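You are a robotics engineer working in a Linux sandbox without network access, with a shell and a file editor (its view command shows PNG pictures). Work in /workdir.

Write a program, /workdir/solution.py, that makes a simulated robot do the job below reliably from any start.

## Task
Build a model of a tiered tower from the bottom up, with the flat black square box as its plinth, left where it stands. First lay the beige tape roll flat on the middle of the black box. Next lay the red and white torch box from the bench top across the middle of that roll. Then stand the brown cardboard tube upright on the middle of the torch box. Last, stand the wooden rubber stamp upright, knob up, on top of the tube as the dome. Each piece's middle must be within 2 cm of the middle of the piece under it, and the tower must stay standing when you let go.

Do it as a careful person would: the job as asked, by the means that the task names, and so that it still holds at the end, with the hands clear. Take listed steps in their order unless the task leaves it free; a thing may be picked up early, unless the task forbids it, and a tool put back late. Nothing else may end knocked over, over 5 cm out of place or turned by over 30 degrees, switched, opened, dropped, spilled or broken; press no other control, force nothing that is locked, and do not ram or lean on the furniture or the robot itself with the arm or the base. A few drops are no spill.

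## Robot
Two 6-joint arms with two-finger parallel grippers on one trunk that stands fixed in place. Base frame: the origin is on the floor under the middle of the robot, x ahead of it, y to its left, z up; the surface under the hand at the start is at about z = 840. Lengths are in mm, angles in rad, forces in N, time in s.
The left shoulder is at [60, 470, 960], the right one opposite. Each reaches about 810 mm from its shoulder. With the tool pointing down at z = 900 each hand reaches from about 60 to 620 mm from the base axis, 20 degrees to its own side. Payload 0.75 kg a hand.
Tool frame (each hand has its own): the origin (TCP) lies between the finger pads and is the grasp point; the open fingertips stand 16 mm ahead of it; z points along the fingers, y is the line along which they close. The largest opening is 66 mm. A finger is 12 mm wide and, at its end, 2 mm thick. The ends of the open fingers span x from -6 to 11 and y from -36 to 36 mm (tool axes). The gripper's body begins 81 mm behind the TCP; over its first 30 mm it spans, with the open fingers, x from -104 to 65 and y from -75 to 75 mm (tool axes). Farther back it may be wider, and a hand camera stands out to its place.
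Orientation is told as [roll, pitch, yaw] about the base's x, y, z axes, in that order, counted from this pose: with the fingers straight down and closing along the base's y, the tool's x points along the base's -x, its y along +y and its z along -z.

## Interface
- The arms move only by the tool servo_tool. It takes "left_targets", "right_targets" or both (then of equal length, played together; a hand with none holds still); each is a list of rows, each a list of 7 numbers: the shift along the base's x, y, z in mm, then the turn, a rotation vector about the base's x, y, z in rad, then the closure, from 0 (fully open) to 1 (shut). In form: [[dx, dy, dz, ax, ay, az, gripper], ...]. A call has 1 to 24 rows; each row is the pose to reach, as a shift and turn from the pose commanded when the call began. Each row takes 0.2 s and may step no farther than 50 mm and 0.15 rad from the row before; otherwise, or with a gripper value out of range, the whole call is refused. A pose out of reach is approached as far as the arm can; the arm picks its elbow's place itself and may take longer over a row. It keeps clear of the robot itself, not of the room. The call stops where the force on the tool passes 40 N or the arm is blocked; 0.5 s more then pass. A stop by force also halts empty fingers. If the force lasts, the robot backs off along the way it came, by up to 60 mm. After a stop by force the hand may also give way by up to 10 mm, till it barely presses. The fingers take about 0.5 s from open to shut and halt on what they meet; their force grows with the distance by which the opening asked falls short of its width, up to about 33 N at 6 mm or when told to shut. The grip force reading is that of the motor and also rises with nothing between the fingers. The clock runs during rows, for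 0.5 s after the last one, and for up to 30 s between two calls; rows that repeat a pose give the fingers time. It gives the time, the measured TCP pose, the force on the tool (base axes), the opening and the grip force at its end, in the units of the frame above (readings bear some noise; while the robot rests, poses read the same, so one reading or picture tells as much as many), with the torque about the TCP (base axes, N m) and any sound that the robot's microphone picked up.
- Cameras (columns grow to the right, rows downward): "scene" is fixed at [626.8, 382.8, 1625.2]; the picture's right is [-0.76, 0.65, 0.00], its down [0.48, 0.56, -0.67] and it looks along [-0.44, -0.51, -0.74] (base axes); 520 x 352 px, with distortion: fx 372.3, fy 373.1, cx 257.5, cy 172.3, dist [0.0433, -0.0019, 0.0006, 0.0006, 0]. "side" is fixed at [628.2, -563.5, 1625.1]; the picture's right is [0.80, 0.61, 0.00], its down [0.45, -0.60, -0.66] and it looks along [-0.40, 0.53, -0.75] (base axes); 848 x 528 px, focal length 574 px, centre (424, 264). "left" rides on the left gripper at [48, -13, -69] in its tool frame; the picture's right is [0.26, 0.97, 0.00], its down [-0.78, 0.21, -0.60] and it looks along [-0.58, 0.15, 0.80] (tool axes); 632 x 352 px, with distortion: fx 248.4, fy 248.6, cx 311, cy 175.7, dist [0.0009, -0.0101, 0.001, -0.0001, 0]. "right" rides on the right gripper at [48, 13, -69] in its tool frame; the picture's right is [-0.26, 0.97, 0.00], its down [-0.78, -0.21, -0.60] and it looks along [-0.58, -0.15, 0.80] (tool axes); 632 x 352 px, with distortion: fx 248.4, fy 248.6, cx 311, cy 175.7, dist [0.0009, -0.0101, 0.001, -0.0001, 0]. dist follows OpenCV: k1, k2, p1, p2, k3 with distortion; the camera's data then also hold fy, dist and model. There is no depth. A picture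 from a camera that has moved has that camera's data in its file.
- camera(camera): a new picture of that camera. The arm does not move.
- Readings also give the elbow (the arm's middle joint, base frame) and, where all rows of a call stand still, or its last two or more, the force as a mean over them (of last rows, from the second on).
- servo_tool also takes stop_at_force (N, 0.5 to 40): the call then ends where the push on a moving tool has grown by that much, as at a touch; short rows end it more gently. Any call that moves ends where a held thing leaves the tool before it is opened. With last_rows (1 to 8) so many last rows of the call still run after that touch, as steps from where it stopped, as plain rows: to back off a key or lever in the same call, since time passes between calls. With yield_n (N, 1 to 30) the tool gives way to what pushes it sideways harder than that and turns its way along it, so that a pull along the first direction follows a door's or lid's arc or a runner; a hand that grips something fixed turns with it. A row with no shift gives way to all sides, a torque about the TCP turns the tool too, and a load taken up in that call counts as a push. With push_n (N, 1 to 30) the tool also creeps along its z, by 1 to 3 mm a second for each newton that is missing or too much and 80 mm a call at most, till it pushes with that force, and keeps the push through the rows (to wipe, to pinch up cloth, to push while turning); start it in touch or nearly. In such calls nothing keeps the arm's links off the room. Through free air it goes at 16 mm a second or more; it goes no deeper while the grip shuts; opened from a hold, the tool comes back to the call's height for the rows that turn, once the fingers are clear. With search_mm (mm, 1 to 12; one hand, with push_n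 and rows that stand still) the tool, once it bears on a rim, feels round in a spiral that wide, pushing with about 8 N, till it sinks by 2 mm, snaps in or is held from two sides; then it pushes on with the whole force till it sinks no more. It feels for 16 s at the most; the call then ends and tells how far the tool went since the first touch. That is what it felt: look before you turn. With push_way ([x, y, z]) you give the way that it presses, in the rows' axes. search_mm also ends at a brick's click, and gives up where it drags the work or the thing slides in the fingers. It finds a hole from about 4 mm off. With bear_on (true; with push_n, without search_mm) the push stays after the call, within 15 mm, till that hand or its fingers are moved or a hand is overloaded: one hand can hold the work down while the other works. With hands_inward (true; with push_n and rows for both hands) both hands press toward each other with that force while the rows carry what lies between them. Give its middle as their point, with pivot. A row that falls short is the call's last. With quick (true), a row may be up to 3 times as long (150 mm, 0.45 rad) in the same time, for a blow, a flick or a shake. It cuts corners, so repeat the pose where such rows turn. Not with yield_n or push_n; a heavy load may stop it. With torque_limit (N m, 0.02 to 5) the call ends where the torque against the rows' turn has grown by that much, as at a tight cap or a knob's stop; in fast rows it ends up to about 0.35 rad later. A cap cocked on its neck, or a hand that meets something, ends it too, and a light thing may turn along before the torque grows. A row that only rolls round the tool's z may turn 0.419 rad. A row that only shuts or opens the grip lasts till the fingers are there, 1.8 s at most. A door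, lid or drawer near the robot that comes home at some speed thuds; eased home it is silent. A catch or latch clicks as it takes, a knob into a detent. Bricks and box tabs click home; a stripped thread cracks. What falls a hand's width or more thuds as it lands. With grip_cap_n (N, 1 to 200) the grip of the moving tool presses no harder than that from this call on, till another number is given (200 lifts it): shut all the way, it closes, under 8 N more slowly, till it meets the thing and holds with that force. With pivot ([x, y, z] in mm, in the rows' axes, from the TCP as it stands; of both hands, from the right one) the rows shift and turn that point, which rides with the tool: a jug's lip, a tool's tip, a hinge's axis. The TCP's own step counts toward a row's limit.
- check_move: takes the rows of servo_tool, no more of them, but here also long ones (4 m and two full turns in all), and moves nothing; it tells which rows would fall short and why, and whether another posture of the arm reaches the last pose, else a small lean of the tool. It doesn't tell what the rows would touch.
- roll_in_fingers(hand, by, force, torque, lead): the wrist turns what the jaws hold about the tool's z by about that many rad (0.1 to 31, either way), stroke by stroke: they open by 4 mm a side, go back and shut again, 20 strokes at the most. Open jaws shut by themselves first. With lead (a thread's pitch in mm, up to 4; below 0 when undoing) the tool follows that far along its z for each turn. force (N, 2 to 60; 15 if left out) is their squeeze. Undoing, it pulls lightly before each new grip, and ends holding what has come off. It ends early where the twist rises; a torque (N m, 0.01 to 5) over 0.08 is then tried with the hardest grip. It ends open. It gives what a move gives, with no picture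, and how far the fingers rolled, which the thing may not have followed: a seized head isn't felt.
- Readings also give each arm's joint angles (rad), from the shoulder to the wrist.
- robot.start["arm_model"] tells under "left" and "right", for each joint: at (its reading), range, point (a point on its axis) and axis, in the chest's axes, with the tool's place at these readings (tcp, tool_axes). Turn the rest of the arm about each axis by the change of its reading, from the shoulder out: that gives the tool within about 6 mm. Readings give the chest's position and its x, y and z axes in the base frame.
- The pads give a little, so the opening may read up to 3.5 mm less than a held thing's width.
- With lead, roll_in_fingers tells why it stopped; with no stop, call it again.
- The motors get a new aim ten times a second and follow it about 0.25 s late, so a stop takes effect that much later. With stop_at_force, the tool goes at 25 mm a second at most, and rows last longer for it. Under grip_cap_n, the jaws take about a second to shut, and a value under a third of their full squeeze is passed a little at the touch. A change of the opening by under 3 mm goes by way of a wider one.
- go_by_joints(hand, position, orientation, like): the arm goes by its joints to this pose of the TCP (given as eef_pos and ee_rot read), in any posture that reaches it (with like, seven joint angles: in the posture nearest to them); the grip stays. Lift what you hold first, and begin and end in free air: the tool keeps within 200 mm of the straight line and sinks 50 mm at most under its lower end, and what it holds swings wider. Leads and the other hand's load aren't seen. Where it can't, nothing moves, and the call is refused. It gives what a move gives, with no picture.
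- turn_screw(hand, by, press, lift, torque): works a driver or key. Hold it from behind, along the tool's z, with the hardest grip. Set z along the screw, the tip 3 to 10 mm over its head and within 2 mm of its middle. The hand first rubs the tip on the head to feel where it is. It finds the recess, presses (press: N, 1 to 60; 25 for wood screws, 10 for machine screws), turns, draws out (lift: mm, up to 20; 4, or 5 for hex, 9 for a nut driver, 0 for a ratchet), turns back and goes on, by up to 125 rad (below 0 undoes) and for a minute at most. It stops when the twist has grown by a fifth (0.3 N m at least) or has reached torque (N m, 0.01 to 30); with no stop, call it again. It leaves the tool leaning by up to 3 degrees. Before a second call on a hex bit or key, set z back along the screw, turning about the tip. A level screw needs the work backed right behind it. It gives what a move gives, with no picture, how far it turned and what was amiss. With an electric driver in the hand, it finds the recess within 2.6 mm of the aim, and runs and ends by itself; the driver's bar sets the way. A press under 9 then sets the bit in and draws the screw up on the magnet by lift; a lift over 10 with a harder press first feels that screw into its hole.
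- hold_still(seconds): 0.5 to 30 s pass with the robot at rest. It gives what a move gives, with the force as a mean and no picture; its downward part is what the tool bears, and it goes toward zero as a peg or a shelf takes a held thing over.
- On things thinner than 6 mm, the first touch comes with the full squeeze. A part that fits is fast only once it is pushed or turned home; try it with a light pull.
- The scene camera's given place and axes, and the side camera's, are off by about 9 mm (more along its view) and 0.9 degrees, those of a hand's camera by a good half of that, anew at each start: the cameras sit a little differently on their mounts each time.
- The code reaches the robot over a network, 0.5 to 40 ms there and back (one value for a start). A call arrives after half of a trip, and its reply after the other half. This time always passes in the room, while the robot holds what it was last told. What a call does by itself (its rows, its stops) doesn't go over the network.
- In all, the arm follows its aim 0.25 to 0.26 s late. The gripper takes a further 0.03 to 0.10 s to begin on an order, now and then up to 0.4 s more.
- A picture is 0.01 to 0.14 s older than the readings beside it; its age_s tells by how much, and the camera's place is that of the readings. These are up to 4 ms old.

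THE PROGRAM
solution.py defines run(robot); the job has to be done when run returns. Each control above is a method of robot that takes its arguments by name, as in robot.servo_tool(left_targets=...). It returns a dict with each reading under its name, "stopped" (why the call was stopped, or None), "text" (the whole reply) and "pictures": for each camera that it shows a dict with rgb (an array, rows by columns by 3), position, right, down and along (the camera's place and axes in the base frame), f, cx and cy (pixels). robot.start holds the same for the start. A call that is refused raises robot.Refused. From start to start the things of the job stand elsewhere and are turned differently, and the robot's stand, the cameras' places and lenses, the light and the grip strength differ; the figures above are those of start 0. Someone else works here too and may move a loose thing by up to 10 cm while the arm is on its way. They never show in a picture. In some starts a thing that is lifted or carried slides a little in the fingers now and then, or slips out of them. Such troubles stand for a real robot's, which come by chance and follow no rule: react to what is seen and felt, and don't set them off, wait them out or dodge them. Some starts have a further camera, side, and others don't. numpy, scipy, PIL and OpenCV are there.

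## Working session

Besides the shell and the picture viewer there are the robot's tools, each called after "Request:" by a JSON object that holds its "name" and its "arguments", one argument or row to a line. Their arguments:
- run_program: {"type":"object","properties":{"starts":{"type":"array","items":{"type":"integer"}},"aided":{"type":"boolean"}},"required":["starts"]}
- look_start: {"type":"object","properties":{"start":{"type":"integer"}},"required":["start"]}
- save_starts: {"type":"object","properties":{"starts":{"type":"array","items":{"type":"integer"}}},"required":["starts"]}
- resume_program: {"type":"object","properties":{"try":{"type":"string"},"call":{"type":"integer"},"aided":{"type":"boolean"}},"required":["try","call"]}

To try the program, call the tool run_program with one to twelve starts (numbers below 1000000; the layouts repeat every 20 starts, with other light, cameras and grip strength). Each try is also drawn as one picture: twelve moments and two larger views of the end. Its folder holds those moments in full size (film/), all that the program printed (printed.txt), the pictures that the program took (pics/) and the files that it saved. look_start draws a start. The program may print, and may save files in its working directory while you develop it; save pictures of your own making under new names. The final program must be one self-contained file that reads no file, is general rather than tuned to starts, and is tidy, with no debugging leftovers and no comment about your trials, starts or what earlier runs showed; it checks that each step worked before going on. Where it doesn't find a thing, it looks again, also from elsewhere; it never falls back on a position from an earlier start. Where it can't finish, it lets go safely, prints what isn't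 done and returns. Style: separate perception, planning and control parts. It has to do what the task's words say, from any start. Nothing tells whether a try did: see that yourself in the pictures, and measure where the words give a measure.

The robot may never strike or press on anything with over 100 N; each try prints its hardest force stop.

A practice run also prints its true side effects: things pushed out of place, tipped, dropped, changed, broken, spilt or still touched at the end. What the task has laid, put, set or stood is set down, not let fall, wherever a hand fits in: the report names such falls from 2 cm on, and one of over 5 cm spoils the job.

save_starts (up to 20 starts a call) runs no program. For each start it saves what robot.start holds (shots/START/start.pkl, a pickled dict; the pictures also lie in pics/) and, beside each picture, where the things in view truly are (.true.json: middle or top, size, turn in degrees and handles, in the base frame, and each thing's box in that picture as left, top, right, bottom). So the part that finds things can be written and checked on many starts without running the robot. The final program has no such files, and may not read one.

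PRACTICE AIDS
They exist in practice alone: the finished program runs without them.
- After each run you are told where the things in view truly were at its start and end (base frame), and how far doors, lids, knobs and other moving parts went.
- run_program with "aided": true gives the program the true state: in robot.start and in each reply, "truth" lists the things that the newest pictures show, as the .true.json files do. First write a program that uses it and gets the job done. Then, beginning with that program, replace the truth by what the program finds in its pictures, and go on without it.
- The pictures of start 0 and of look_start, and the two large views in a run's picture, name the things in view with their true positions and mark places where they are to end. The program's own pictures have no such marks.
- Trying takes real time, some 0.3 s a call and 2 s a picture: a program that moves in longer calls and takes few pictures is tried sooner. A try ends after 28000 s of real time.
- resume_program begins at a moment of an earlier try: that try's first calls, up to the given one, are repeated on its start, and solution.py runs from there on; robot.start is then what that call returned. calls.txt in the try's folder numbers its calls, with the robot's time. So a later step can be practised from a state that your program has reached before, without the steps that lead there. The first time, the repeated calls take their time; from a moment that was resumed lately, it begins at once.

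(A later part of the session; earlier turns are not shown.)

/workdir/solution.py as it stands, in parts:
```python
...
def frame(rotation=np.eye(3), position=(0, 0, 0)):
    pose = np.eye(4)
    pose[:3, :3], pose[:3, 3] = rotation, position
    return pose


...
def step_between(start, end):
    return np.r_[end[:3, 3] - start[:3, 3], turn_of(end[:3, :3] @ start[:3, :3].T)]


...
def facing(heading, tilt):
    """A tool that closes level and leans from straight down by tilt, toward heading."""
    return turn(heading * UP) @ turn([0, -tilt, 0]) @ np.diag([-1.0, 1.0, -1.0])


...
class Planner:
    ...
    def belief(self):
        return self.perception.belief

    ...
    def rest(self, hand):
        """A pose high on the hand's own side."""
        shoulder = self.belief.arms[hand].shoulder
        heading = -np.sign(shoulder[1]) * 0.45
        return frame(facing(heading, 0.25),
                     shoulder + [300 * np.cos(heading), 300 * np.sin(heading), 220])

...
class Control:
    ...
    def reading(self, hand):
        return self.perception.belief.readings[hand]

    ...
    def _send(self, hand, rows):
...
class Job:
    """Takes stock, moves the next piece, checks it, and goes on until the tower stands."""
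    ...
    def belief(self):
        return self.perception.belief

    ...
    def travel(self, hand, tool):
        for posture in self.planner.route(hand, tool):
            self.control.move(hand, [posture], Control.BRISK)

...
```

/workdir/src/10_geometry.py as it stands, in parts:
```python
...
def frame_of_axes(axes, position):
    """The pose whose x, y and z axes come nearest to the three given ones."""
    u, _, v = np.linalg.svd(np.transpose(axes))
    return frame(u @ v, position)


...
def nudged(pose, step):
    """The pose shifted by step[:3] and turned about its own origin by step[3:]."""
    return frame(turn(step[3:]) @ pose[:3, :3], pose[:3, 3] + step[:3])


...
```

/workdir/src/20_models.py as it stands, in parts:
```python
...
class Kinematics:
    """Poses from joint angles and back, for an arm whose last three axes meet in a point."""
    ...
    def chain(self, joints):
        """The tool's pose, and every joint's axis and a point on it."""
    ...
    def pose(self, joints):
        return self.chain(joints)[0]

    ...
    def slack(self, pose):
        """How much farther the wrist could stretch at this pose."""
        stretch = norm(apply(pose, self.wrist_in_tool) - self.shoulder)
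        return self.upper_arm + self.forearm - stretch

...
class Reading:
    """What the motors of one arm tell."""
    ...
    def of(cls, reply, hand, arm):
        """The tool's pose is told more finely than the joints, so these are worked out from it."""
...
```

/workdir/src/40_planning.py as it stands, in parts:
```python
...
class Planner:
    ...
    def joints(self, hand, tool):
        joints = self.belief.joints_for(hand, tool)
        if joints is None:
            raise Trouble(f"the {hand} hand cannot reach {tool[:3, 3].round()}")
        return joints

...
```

```bash
cd /workdir && cat > dev_lag.py <<'EOF'
from dev_lib import *
import matplotlib; matplotlib.use('Agg')
EOF
python -c "import matplotlib" 2>&1; cat > dev_lag.py <<'EOF'
from dev_lib import *
def series(run,hand):
    L=pickle.load(open(f'runs/{run}/log.pkl','rb')); st=L[0][2]
    chest=frame_of_axes(st['chest axes'],st['chest position']); arm=Kinematics(st['arm_model'][hand],chest)
    q=Reading.of(st,hand,arm).joints; C=arm.pose(q); out=[]
    for n,kw,r in L[1:]:
        if 't' not in r: continue
        if n=='servo_tool' and hand+'_targets' in kw:
            if r['stopped']: break
            C=nudged(C,np.array(kw[hand+'_targets'][-1][:6])); moved=True
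        else: moved=False
        q1=Reading.of(r,hand,arm).joints; qc=arm.joints(C)
        T,ax,pt=arm.chain(q1); F=np.array(r[hand+'_contact_force']); M=np.array(r[hand+'_wrist_torque'])
        tau=np.array([a@(np.cross((T[:3,3]-p)/1000,F)+M) for a,p in zip(ax,pt)])
        out.append(dict(t=r['t'],moved=moved,q=q1,qc=qc,dq=q1-q,tau=tau,slack=arm.slack(C),n=n)); q=q1
    return arm,out
if __name__=='__main__':
    np.set_printoptions(precision=1)
    arm,o=series(sys.argv[1],sys.argv[2])
    for e in o:
        if e['moved'] or abs(e['dq']).max()>.0015: print(f"{e['t']:6.1f} {'M' if e['moved'] else 'h'} sl {e['slack']:3.0f} dq",''.join(f'{v:5.0f}' for v in e['dq']*1000),' lag',''.join(f'{v:4.0f}' for v in (e['qc']-e['q'])*1000) if e['qc'] is not None else None,' tau',''.join(f'{v:6.2f}' for v in e['tau']))
EOF
python dev_lag.py 006_start1 left
```

```text
Traceback (most recent call last):
  File "<string>", line 1, in <module>
    import matplotlib
ModuleNotFoundError: No module named 'matplotlib'
  20.7 h sl  69 dq     2   -0   -2   -2    1    2  lag   -2   0   2   2  -1  -2  tau  -0.10 -0.30  0.25 -0.03  0.27 -0.02
  26.8 M sl 289 dq  -147 -591 1067  -42 -682 -749  lag    8   0  12 -18 -19  13  tau   0.43 -0.57 -4.14  0.20 -1.97  0.03
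  27.8 h sl 289 dq    -1   -1    3    0   -1   -1  lag    9   1  10 -18 -18  13  tau   0.38 -0.31 -3.86  0.21 -2.00  0.04
  30.4 M sl 261 dq   -20  323  -86   50 -376 -212  lag   13  23 -13 -33 -20  38  tau   0.38  1.28  5.04  0.04  2.82 -0.05
  31.4 h sl 261 dq    -2    2   -2    1   -1   -2  lag   15  20 -11 -34 -18  40  tau   0.52  0.91  4.42  0.10  2.62 -0.04
  32.9 M sl 261 dq     0    3   -4    1   -0    1  lag   15  17  -7 -35 -18  39  tau   0.71  0.54  3.42  0.21  1.97 -0.02
  34.7 M sl 274 dq    15   92   43  -29 -150   24  lag   13  23   2 -30 -19  36  tau  -0.46 -2.33 -2.54 -0.14 -0.47 -0.01
  36.2 M sl 267 dq   -10    2   -5   35   -8  -26  lag   11  27 -19 -39 -13  40  tau   0.77  1.11  4.80  0.17  2.32 -0.02
  37.6 M sl 267 dq     6    7   -6  -26   14   14  lag   13  23 -16 -35 -10  37  tau  -0.12  0.96  4.62  0.02  2.15  0.02
  40.8 M sl 273 dq     0   96   17   14 -122   -7  lag    5  24  -6 -30 -15  26  tau  -0.24 -2.32 -2.21 -0.09 -0.37 -0.02
  42.1 M sl 267 dq    -5    2   -9   14    5  -26  lag    7  24 -22 -38  -4  36  tau   0.66  0.83  4.76  0.07  2.17 -0.06
  43.2 h sl 267 dq    -0   -0   -0    1   -2   -1  lag    8  24 -22 -39  -3  37  tau   0.32  1.17  4.36  0.01  1.87 -0.03
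  45.3 M sl 267 dq    -3    2   -5    6    9   -7  lag   10  23 -17 -44 -11  44  tau  -0.05  0.55  3.47  0.00  1.82  0.00
  47.1 M sl 252 dq    -1  -83  -58   -8  135    3  lag   11 -10 -20 -46  -8  49  tau  -0.52  4.09  3.55 -0.05  0.54  0.06
  52.2 M sl  77 dq   216  372 -887  181  608 -563  lag   12   3  -8 -15 -21   3  tau   0.64  3.45  7.28 -0.48  4.31 -0.01
  54.1 M sl  45 dq    19  283 -240   -7  -62   -9  lag    9  -3  -9 -19 -23  10  tau   0.41  2.32  5.83 -0.24  4.58  0.03
  55.1 h sl  45 dq    -0   -0    0    1   -6   -1  lag   10  -3  -9 -20 -18  10  tau  -0.05  0.93  2.72 -0.30  2.31 -0.03
  58.7 M sl  42 dq   -10   28  -29   21   56   -2  lag    4   1 -12 -17 -11  12  tau   0.98  2.41  5.13 -0.19  3.66  0.01
  59.9 M sl  41 dq    -2    7   -9   -5  -10    2  lag    5  -1  -6 -23 -14  10  tau  -0.32 -1.06 -0.55  0.17  0.20  0.10
  61.0 M sl  43 dq     1    2    5   -2   24   -1  lag   10 -41   9 -21 -18  11  tau  -1.29 -1.08 -6.38  0.01 -5.59  0.02
  62.4 M sl  43 dq    -0   -2    4    1  -18   -1  lag   11 -43   6 -22 -27  13  tau  -0.88  0.88 -3.13  0.04 -3.22  0.07
  66.4 M sl  47 dq     0   -1   37    7  -36   -1  lag    4   2  -3 -17 -17   7  tau  -0.53 -2.80 -3.33  0.10 -1.59  0.01
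  67.7 M sl  43 dq    -2    9  -15    4   12   -8  lag    4   5 -22 -20  -8   7  tau   1.60  4.34  8.11 -0.25  5.42  0.03
  68.8 h sl  43 dq    -0    1   -2   -0    1    0  lag    5   4 -20 -20  -9   7  tau   1.54  3.80  7.37 -0.22  5.02  0.00
  71.5 M sl  47 dq    -0    0   20    1  -26   -0  lag    5   7  -3 -21 -14   3  tau  -0.87 -7.87 -8.24  0.42 -3.51  0.13
  75.8 M sl  47 dq    -0    2    3   -2   -2   -7  lag    6   5  -7 -20 -11  11  tau   0.13 -0.54  1.60  0.02  1.56  0.02
  78.2 M sl  34 dq   -31  -73 -122   -8  203   12  lag    2 -42  -8 -20 -11  10  tau   0.34  5.09  3.54 -0.25  0.71 -0.03
  79.1 M sl  34 dq    -1   -7    0    1   -2   -0  lag    3 -35  -8 -21  -9  11  tau  -1.38 -0.95 -4.72 -0.09 -4.14 -0.01
  80.2 h sl  34 dq    -0   -0   -0   -0    0    2  lag    3 -35  -8 -21  -9   9  tau  -0.50 -0.27 -4.07  0.14 -3.84 -0.02
  93.6 M sl 259 dq   179 -824 1233 -406 -836  916  lag   13 -13  12 -48 -12  56  tau  -0.36 -0.24 -4.61 -0.23 -2.22  0.08
  94.7 h sl 259 dq    -1   -1    2    3   -2   -4  lag   14 -11   9 -50 -10  60  tau  -0.17  0.02 -4.50 -0.21 -2.24  0.04
  97.8 h sl 259 dq     1   -1    2   -1   -1    1  lag   13 -11   8 -49 -10  59  tau  -0.06  0.16 -3.46 -0.11 -1.76  0.05
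 107.9 h sl 259 dq    -0   -3    3   -1   -2    0  lag   12  -6   3 -48  -8  57  tau  -0.03  0.64 -1.54 -0.04 -0.91  0.03
 111.4 h sl 259 dq    -0   -0   -0    1    0   -2  lag   12  -5   3 -49  -9  58  tau  -0.12  0.95 -0.75 -0.09 -0.57 -0.03
 116.6 h sl 259 dq     0   -1    1   -1   -2    2  lag   12  -4   2 -48  -7  57  tau  -0.32  1.05 -0.54 -0.07 -0.49  0.02
 123.6 h sl 259 dq     0   -2    1   -1   -2    1  lag   11  -2   2 -46  -6  55  tau  -0.07  0.62 -0.55 -0.06 -0.43 -0.02
 127.0 h sl 259 dq    -1    0   -0    1   -0   -2  lag   12  -3   2 -48  -6  57  tau  -0.44  0.94 -0.19 -0.10 -0.30  0.02
 143.6 h sl 259 dq     0   -1    1   -1   -2    1  lag   12   0   2 -46  -6  56  tau  -0.32  0.69  0.08 -0.06 -0.09  0.02
 160.2 h sl 259 dq     0   -1    2   -1   -2    2  lag   11   3   1 -45  -6  54  tau   0.38  0.41 -0.18  0.09 -0.25  0.00
 174.2 M sl 147 dq  -455  308 -483  144  682 -129  lag    6  16 -14 -15   0  13  tau   0.43  1.48  5.54  0.24  2.98 -0.02
 175.2 h sl 147 dq    -1    1   -1    0    2    0  lag    6  15 -13 -15  -2  13  tau  -0.19  1.58  5.40 -0.08  2.79 -0.06
 178.6 M sl 193 dq    75   65  216 -555 -694  756  lag    7  18  -9 -14   9  20  tau  -0.11 -2.35 -2.11 -0.35 -0.32 -0.02
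 179.6 h sl 193 dq    -0    0    3    6   -3   -4  lag    7  17 -12 -20  13  24  tau  -0.07 -1.52 -0.94 -0.23 -0.03 -0.05
 181.1 M sl 193 dq     0    1   -1    1    2   -1  lag    7  16 -11 -21  10  25  tau   0.23 -1.82 -1.12 -0.16 -0.10 -0.03
 182.8 M sl 176 dq   -43  116  -62   -5  -78   -6  lag    5  16 -30 -18  15  20  tau  -0.45  1.00  5.27  0.47  2.72 -0.03
 183.8 h sl 176 dq    -1    0    0    0   -3   -1  lag    6  16 -30 -18  19  21  tau  -0.36  0.09  3.99  0.34  2.26 -0.03
 186.0 M sl 163 dq   -17   93  -51  -30  -40   21  lag    5  23 -39 -14  20  19  tau  -1.31 -0.47  3.96  0.31  2.51  0.05
 187.3 M sl 161 dq    -2   13  -17   18    3  -16  lag    7  18 -32 -17  17  24  tau  -1.20  0.61  4.91  0.37  2.27  0.00
 188.3 h sl 161 dq     0    0   -0   -3   -1    3  lag    7  18 -31 -14  18  21  tau  -1.03  0.07  4.40  0.27  2.11 -0.06
 190.3 M sl 161 dq    -1    1   -6   15    4  -15  lag    7  17 -26 -28  14  35  tau  -0.34  0.41  4.00  0.25  1.87 -0.10
 192.1 M sl 149 dq     2  -51  -67   99  112 -113  lag    5 -24 -19 -24  10  28  tau  -0.09  4.95  3.91  0.39  0.86 -0.05
 193.1 h sl 149 dq     1   -0   -2   -2    2    3  lag    4 -24 -17 -22   8  25  tau   0.03  4.99  3.94  0.46  0.85 -0.01
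 195.5 M sl 130 dq    -0  -53  -86   81  124  -99  lag    5 -22 -28 -15  17  14  tau   0.34  4.91  3.97  0.53  0.88 -0.01
 198.4 M sl  50 dq   311  -21 -541  404  500 -620  lag   10 -33  -5 -17  -2   5  tau  -0.59  4.90  3.83 -0.23  1.07 -0.01
 200.3 M sl  41 dq     7  212  -67  -13 -145   -6  lag    4   6 -19 -22   2  14  tau  -0.98  2.95  7.07 -0.15  5.14 -0.01
 201.4 h sl  41 dq     1    5   -8   -3    2    1  lag    4   1 -12 -19  -0  12  tau  -0.56  3.25  7.02 -0.04  4.86 -0.02
 207.5 M sl  25 dq   -14   66 -149   23  153   -9  lag    4   8 -21 -19   7   8  tau  -0.20  4.18  7.82  0.09  5.85  0.06
 208.7 M sl  25 dq     5   12  -20   -9   -2   -7  lag    9   1  -8 -25  -5  14  tau  -1.17  3.97  7.62 -0.17  5.97  0.07
 210.0 M sl  27 dq     1   -9   28   -7  -12    2  lag    8 -32 -11 -19   7  21  tau   0.31 -2.96 -7.76 -0.08 -6.32 -0.02
 211.4 M sl  24 dq    -0    1  -28    2   26   15  lag    3   6 -14 -13   1  12  tau  -0.01  4.16  7.69 -0.03  5.82 -0.10
 212.4 h sl  24 dq    -0    1   -3    0    2   -0  lag    3   4 -11 -14  -1  12  tau   0.25  4.07  7.45  0.03  5.62 -0.07
 215.7 M sl  33 dq    -0   -9   93    1  -79    2  lag    4 -31  -3 -15  -2  12  tau   0.63 -2.34 -7.46  0.06 -6.02 -0.01
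 217.1 M sl  31 dq    -2    2  -35    4   26   -3  lag    5 -36   4 -19  -8  15  tau  -0.20  4.97  5.01 -0.05  2.49 -0.01
 218.6 M sl  35 dq     2  -13   55   -1  -39    5  lag    9 -28  -9 -23   4  12  tau   0.13 -2.57 -7.36 -0.01 -5.71 -0.04
 220.2 M sl  30 dq     4   10  -35   -7   29    2  lag    5   7 -20 -19   7  10  tau  -0.43  4.48  7.97 -0.07  5.60 -0.00
 221.2 h sl  30 dq    -0    1   -2    0    1   -0  lag    5   6 -18 -19   6  10  tau  -0.02  3.52  7.04  0.07  5.15 -0.01
 224.4 M sl  37 dq    -9  -10   38    8  -37   -9  lag    7 -33  10 -27 -12  19  tau   0.28 -2.96 -7.57 -0.05 -5.72 -0.03
 228.8 M sl  37 dq     1   -3    8   -3   -5    3  lag    6 -29   1 -24  -6  17  tau   0.31 -1.21 -4.76 -0.05 -3.97 -0.00
 231.2 M sl  36 dq     3 -146   12   -7  132    5  lag    4 -31 -13 -17   5   9  tau  -0.31  3.60  1.80 -0.05 -0.15  0.01
 231.9 M sl  36 dq     0    0   -3    0    5   -0  lag    4 -31 -11 -17   0   9  tau   0.38  4.64  3.89  0.19  1.37 -0.03
 232.9 h sl  36 dq    -0   -2    1    0   -1   -0  lag    5 -29 -12 -17   1   9  tau   0.21  4.36  3.35  0.11  0.97 -0.02
 238.7 M sl 152 dq   123 -616  720  -89 -164  138  lag    8 -24  20 -21 -12  15  tau  -0.10 -1.33 -5.51 -0.26 -3.05  0.01
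 239.8 h sl 152 dq    -1   -2    3    1    0   -1  lag    8 -22  16 -22 -13  16  tau   0.31 -0.87 -4.96 -0.05 -2.84  0.04
 243.2 h sl 152 dq     1   -2    3   -2   -1    0  lag    7 -20  13 -20 -11  16  tau   0.11 -0.38 -3.38 -0.11 -2.00 -0.01
 254.7 h sl 152 dq    -0   -1    2   -0   -2    0  lag    7 -17  11 -19 -10  15  tau   0.36  0.48 -1.65  0.12 -1.25  0.01
 262.1 h sl 152 dq     0   -2    2   -1   -2    1  lag    6 -14   8 -18  -9  14  tau  -0.25  0.60 -0.96 -0.13 -0.85  0.02
 279.3 h sl 152 dq    -0   -1    1   -0   -2    0  lag    7 -11   9 -19  -9  15  tau  -0.13  0.67 -0.61 -0.11 -0.70 -0.01
 283.1 h sl 152 dq    -1   -1    0    4    0   -1  lag    8 -11   9 -22  -9  16  tau   0.36  0.33 -0.92  0.07 -0.63 -0.00
 288.7 h sl 152 dq     1   -2    2   -2   -2    2  lag    7  -9   8 -20  -8  15  tau   0.32  0.48 -0.42  0.06 -0.36 -0.01
 300.0 h sl 152 dq    -0   -1    2   -0   -2    0  lag    7  -8   7 -20  -7  15  tau   0.37  0.34 -0.26  0.07 -0.30 -0.04
 308.4 M sl 121 dq  -584  -17 -165   92  627 -118  lag   -0 -23  12 -14 -10  -2  tau   0.25  2.67  3.42  0.19  0.55  0.05
 311.5 h sl 121 dq    -1    0   -4    0    3   -1  lag    1 -23  17 -14 -13  -1  tau  -0.05  1.45  1.14 -0.08 -0.13  0.03
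 312.5 h sl 121 dq    -0   -1    1    0   -2   -0  lag    2 -22  16 -14 -12  -0  tau   0.19  1.64  1.15  0.09 -0.20  0.01
```

```bash
cd /workdir && cat src/[1-6]0_*.py > solution.py && cat >> solution.py <<'EOF'

def run(robot):
    np.set_printoptions(precision=0,suppress=True,linewidth=200)
    job=Job(robot); c=job.control; hand='left'; arm=job.belief.arms[hand]
    C=[arm.pose(c.reading(hand).joints)]
    send=c._send
    def spy(h,rows):
        if h==hand: C[0]=nudged(C[0],np.array(rows[-1][:6]))
        send(h,rows)
    c._send=spy
    job.travel('right',job.planner.rest('right'))
    job.travel(hand,frame(facing(-.94,.7),(420,-20,1070)))
    def go(j,d,n=1):
        a=arm.joints(C[0]); q=c.reading(hand).joints
        rows=[[*step_between(arm.pose(a),arm.pose(a+np.eye(6)[j]*d/1000*(i+1)/n)),0] for i in range(n)]
        c._send(hand,rows)
        return (c.reading(hand).joints-q)*1000,(arm.joints(C[0])-c.reading(hand).joints)*1000
    def stairs(j,steps,n=1):
        R=[go(j,d,n) for d in steps]
        print(f'j{j+1} n={n} aim',np.array(steps)); print('   moved',np.array([r[0][j] for r in R])); print('   lag  ',np.array([r[1][j] for r in R]))
        print('   others',np.array([abs(np.delete(r[0],j)).max() for r in R]))
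    print(c.reading(hand).joints*1000, arm.slack(C[0]))
    stairs(1,[6]*8+[-6]*12+[6]*10)
    stairs(2,[4]*8+[-4]*10+[4]*10)
    stairs(2,[-30,30,-30,30])
    stairs(2,[-30,30,-30,30],6)
    stairs(1,[-37,37,-37,37])
    stairs(1,[-60,60,-60,60])
    stairs(1,[-60,60,-60,60],6)
    stairs(4,[4]*6+[-4]*8+[4]*8)
    stairs(3,[6]*6+[-6]*8+[6]*8)
    stairs(0,[2]*6+[-2]*8+[2]*8)
    stairs(5,[4]*6+[-4]*8+[4]*8)
    stairs(1,[30]+[0]*8)
EOF
```

```text
(no output)
```

Request:
{"name": "run_program", "arguments": {
  "starts": [1,5],
  "aided": true
}}

```text
start 1: the program ran to its end; ended at 146 s after 177 calls; force stops 0; side effects: none; picture: runs/007_start1/film.png
truly, at the start (base frame, mm): beige tape roll middle [384.0, 251.0, 864.0], turned -37.0 degrees; flat dark box middle [420.0, -21.0, 865.0], turned -93.0 degrees; torch box middle [399.0, -209.0, 865.0], turned -90.0 degrees; empty label core middle [532.0, 193.0, 892.0], turned -117.0 degrees; rubber stamp middle [536.0, -177.0, 879.0], turned -90.0 degrees; small carton left flap middle [645.0, -293.0, 990.0], turned to 108.0 degrees (shut 0.0, open 110.0); small carton front flap middle [577.0, -385.0, 995.0], turned to 104.0 degrees (shut 0.0, open 110.0)
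truly, at the end (base frame, mm): beige tape roll middle [384.0, 251.0, 864.0], turned -37.0 degrees; flat dark box middle [420.0, -21.0, 865.0], turned -93.0 degrees; torch box middle [399.0, -209.0, 865.0], turned -90.0 degrees; empty label core middle [532.0, 193.0, 892.0], turned -117.0 degrees; rubber stamp middle [536.0, -177.0, 879.0], turned -90.0 degrees; small carton front flap middle [577.0, -385.0, 995.0], turned to 104.0 degrees (shut 0.0, open 110.0); small carton left flap middle [645.0, -293.0, 990.0], turned to 108.0 degrees (shut 0.0, open 110.0); small carton right flap middle [645.0, -472.0, 991.0], turned to 98.0 degrees (shut 0.0, open 110.0); small carton back flap middle [712.0, -385.0, 995.0], turned to 102.0 degrees (shut 0.0, open 110.0); small carton middle [645.0, -385.0, 902.0], turned -90.0 degrees
truly, parts that move: small carton left flap turns from 0 (shut) to 110 (open) degrees: 108 at the start, 108 to 108 on the way, 108 at the end; small carton front flap turns from 0 (shut) to 110 (open) degrees: 104 at the start, 104 to 104 on the way, 104 at the end; small carton right flap turns from 0 (shut) to 110 (open) degrees: 98 at the start, 98 to 98 on the way, 98 at the end; small carton back flap turns from 0 (shut) to 110 (open) degrees: 102 at the start, 102 to 102 on the way, 102 at the end
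   lag   [-15. -14. -10.  -8. -12. -10. -12. -13. -15. -19. -14. -12. -14. -18. -22. -22. -15. -17. -13. -14. -12. -10. -10. -12.  -8. -11. -10.  -9.]
   others [ 2.  2.  3.  2.  2.  1.  2.  2. 10.  7.  4.  5.  2. 10.  8.  4.  4.  2.  0.  8.  3.  4.  2.  2.  3.  3.  5.  3.]
j3 n=1 aim [-30  30 -30  30]
   moved [-13.  -2.  -8.  12.]
   lag   [-26.   6. -16.   1.]
   others [1. 5. 3. 3.]
j3 n=6 aim [-30  30 -30  30]
   moved [ -6.  17. -19.  12.]
   lag   [-22.  -9. -20.  -2.]
   others [7. 3. 9. 5.]
j2 n=1 aim [-37  37 -37  37]
   moved [-7. -2.  2. -0.]
   lag   [-30.   9. -30.   7.]
   others [4. 9. 6. 4.]
j2 n=1 aim [-60  60 -60  60]
   moved [-18.  16. -17.  14.]
   lag   [-35.  10. -33.  13.]
   others [ 2.  2.  6. 11.]
j2 n=6 aim [-60  60 -60  60]
   moved [-14.  11. -10.  17.]
   lag   [-33.  15. -35.   9.]
   others [12.  7. 11.  8.]
j5 n=1 aim [ 4  4  4  4  4  4 -4 -4 -4 -4 -4 -4 -4 -4  4  4  4  4  4  4  4  4]
   moved [ -1.   5.  10.  -0.   4.  -1.   3.   4.  -2.  -2.  -2. -13.   0.  -5.  -0.  -1.   1.  16.   0.  -0.  -1.  14.]
   lag   [ 9.  8.  2.  6.  6. 11.  4. -4. -6. -7. -9. -1. -5. -4.  0.  5.  9. -3.  1.  5. 10. -1.]
   others [2. 3. 3. 0. 2. 1. 2. 2. 7. 4. 4. 7. 0. 4. 3. 1. 3. 3. 0. 0. 2. 1.]
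j4 n=1 aim [ 6  6  6  6  6  6 -6 -6 -6 -6 -6 -6 -6 -6  6  6  6  6  6  6  6  6]
   moved [  6.   3.   8.   4.  12.   0.  -0.  -1. -10.  -3. -11.   1. -10. -11.  -1.  15.   1.  11.   6.  -1.  12.   2.]
   lag   [-19. -16. -18. -16. -23. -17. -23. -28. -24. -27. -23. -29. -25. -21. -13. -22. -17. -23. -23. -16. -21. -18.]
   others [2. 5. 5. 2. 2. 0. 1. 5. 4. 2. 3. 3. 3. 3. 5. 4. 1. 4. 4. 2. 1. 1.]
j1 n=1 aim [ 2  2  2  2  2  2 -2 -2 -2 -2 -2 -2 -2 -2  2  2  2  2  2  2  2  2]
   moved [ 1.  3.  2.  1.  0.  1.  0. -0. -1. -1. -1. -2. -3. -1. -0.  0.  1.  0.  5.  1.  4. -1.]
   lag   [5. 3. 4. 4. 6. 7. 4. 3. 2. 2. 1. 1. 2. 1. 3. 5. 6. 7. 5. 5. 3. 6.]
   others [1. 3. 3. 2. 7. 3. 2. 6. 2. 8. 1. 3. 3. 3. 2. 4. 3. 3. 4. 3. 5. 9.]
j6 n=1 aim [ 4  4  4  4  4  4 -4 -4 -4 -4 -4 -4 -4 -4  4  4  4  4  4  4  4  4]
   moved [ 0. 10.  2.  0.  8.  2.  0.  0. -7.  0.  0. -7. -3. -6. -0.  0.  6.  3.  5.  1.  5. -0.]
   lag   [21. 14. 16. 20. 16. 18. 14. 10. 13.  8.  4.  7.  6.  8. 13. 17. 15. 16. 15. 18. 17. 21.]
   others [0. 1. 3. 0. 1. 3. 1. 1. 1. 2. 1. 3. 4. 2. 2. 2. 4. 2. 2. 3. 2. 1.]
j2 n=1 aim [30  0  0  0  0  0  0  0  0]
   moved [10.  0. -0.  1. -0. -0.  1. -0. -0.]
   lag   [17. 17. 17. 15. 15. 16. 15. 15. 15.]
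   others [15.  1.  2.  3.  1.  1.  2.  2.  1.]

start 5: the program ran to its end; ended at 144 s after 177 calls; force stops 0; side effects: none; picture: runs/007_start5/film.png
truly, at the start (base frame, mm): beige tape roll middle [354.0, 234.0, 864.0], turned 10.0 degrees; flat dark box middle [429.0, -10.0, 865.0], turned 178.0 degrees; torch box middle [342.0, -266.0, 865.0], turned -90.0 degrees; empty label core middle [516.0, 213.0, 892.0], turned -3.0 degrees; rubber stamp middle [537.0, -235.0, 879.0], turned -90.0 degrees; small carton front flap middle [577.0, -385.0, 995.0], turned to 104.0 degrees (shut 0.0, open 110.0); small carton left flap middle [645.0, -293.0, 990.0], turned to 108.0 degrees (shut 0.0, open 110.0)
truly, at the end (base frame, mm): beige tape roll middle [354.0, 234.0, 864.0], turned 10.0 degrees; flat dark box middle [429.0, -10.0, 865.0], turned 178.0 degrees; torch box middle [342.0, -266.0, 865.0], turned -90.0 degrees; empty label core middle [516.0, 213.0, 892.0], turned -3.0 degrees; rubber stamp middle [537.0, -235.0, 879.0], turned -90.0 degrees; small carton front flap middle [577.0, -385.0, 995.0], turned to 104.0 degrees (shut 0.0, open 110.0); small carton left flap middle [645.0, -293.0, 990.0], turned to 108.0 degrees (shut 0.0, open 110.0); small carton right flap middle [645.0, -472.0, 991.0], turned to 98.0 degrees (shut 0.0, open 110.0); small carton back flap middle [712.0, -385.0, 995.0], turned to 102.0 degrees (shut 0.0, open 110.0); small carton middle [645.0, -385.0, 902.0], turned -90.0 degrees
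truly, parts that move: small carton front flap turns from 0 (shut) to 110 (open) degrees: 104 at the start, 104 to 104 on the way, 104 at the end; small carton left flap turns from 0 (shut) to 110 (open) degrees: 108 at the start, 108 to 108 on the way, 108 at the end; small carton right flap turns from 0 (shut) to 110 (open) degrees: 98 at the start, 98 to 98 on the way, 98 at the end; small carton back flap turns from 0 (shut) to 110 (open) degrees: 102 at the start, 102 to 102 on the way, 102 at the end
 -12. -16.  -7. -10.  -5.  -4.   1.   0.  -1.  -5.  -1.  -7.  -4.  -7.]
   others [ 1.  5.  3.  8.  2.  6.  4.  5.  2.  5.  2.  1.  1.  5.  4.  2.  7.  1.  1. 11.  2.  2.  2.  3.  5.  5.  3.  3.]
j3 n=1 aim [-30  30 -30  30]
   moved [-22.  13. -20.  25.]
   lag   [-15.   2.  -8.  -3.]
   others [3. 3. 6. 9.]
j3 n=6 aim [-30  30 -30  30]
   moved [-22.  17.  -8.  16.]
   lag   [-12.   2. -20.  -7.]
   others [7. 4. 1. 7.]
j2 n=1 aim [-37  37 -37  37]
   moved [-1. -0.  1.  0.]
   lag   [-37.   1. -37.  -0.]
   others [ 8.  3.  5. 12.]
j2 n=1 aim [-60  60 -60  60]
   moved [-22.   3.  -3.   7.]
   lag   [-38.  19. -38.  15.]
   others [10.  7.  5.  6.]
j2 n=6 aim [-60  60 -60  60]
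   moved [ -6.  12. -16.  17.]
   lag   [-39.   8. -36.   7.]
   others [7. 6. 7. 3.]
j5 n=1 aim [ 4  4  4  4  4  4 -4 -4 -4 -4 -4 -4 -4 -4  4  4  4  4  4  4  4  4]
   moved [ -1.  -0.  12.   3.  -1.   3.   3.  -2.  -2.  -1.   2. -14.  -2.  -6.  -6.   9.   0.  -0.  17.  -5.  -0.  15.]
   lag   [ -2.   3.  -6.  -5.   1.   1.  -6.  -8. -10. -13. -19.  -9. -11.  -8.   2.  -3.   0.   5.  -8.   1.   5.  -6.]
   others [2. 3. 1. 2. 8. 3. 3. 7. 2. 0. 3. 2. 3. 2. 3. 3. 2. 1. 2. 0. 1. 6.]
j4 n=1 aim [ 6  6  6  6  6  6 -6 -6 -6 -6 -6 -6 -6 -6  6  6  6  6  6  6  6  6]
   moved [ 11.   1.   9.  -0.   8.  10.  -2.  -5.  -4.  -6. -13.  -3.  -2. -10.  -2.  10.  -0.  12.  10.   3.   7.  -0.]
   lag   [-31. -26. -29. -22. -25. -29. -33. -33. -35. -36. -29. -32. -36. -32. -24. -28. -22. -28. -32. -29. -30. -24.]
   others [3. 1. 1. 1. 2. 0. 4. 2. 6. 6. 2. 0. 3. 4. 5. 0. 1. 1. 1. 3. 2. 1.]
j1 n=1 aim [ 2  2  2  2  2  2 -2 -2 -2 -2 -2 -2 -2 -2  2  2  2  2  2  2  2  2]
   moved [ 1.  3.  3.  2.  1.  2.  0. -1. -1. -1. -3. -3. -2. -1. -0. -0.  3.  3.  0.  0.  2.  3.]
   lag   [10.  9.  8.  8.  9.  9.  7.  6.  5.  4.  5.  6.  7.  6.  8. 10. 10.  9. 10. 12. 12. 11.]
   others [ 2.  5.  1.  4.  5.  4.  0.  5.  1. 10.  2.  1.  3. 10.  3.  1.  3.  4.  4.  4.  2.  1.]
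j6 n=1 aim [ 4  4  4  4  4  4 -4 -4 -4 -4 -4 -4 -4 -4  4  4  4  4  4  4  4  4]
   moved [ -0.   2.  11.   0.   9.   0.  -1.  -4.   3.  -3. -11.   2. -10.   0.  -0.   0.   9.  -1.  10.  -0.   9.   0.]
   lag   [27. 29. 22. 26. 21. 25. 22. 23. 15. 14. 21. 15. 22. 18. 22. 26. 21. 26. 20. 25. 20. 24.]
   others [0. 2. 5. 0. 2. 1. 6. 2. 8. 2. 8. 9. 7. 0. 0. 0. 4. 5. 4. 1. 2. 1.]
j2 n=1 aim [30  0  0  0  0  0  0  0  0]
   moved [12.  2.  2.  0. -0. -1.  1.  0.  0.]
   lag   [15. 14. 12. 12. 12. 13. 12. 11. 11.]
   others [4. 2. 2. 1. 1. 2. 3. 3. 0.]
```

```bash
cd /workdir && ls && wc -l src/* && cat build.sh
```

```text
__pycache__
build.sh
dev_armfit.py
dev_base.py
dev_cand.py
dev_col.py
dev_collect.py
dev_find.py
dev_finger.py
dev_fingmask.py
dev_geo.py
dev_kin.py
dev_lag.py
dev_lib.py
dev_list.py
dev_mont.py
dev_mount.py
dev_plan.py
dev_pnp.py
dev_shape.py
dev_shape2.py
dev_start.py
dev_track.py
dev_view.py
pics
runs
shots
solution.py
src
start0
v
  248 src/10_geometry.py
  208 src/20_models.py
  616 src/30_perception.py
  264 src/40_planning.py
   97 src/50_control.py
  151 src/60_job.py
   98 src/dev_wrap.py
 1682 total
#!/bin/sh
cd /workdir
cat src/[1-6]0_*.py > solution.py
[ "$1" = dev ] && cat src/dev_wrap.py >> solution.py
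python -m py_compile solution.py && wc -l solution.py
```

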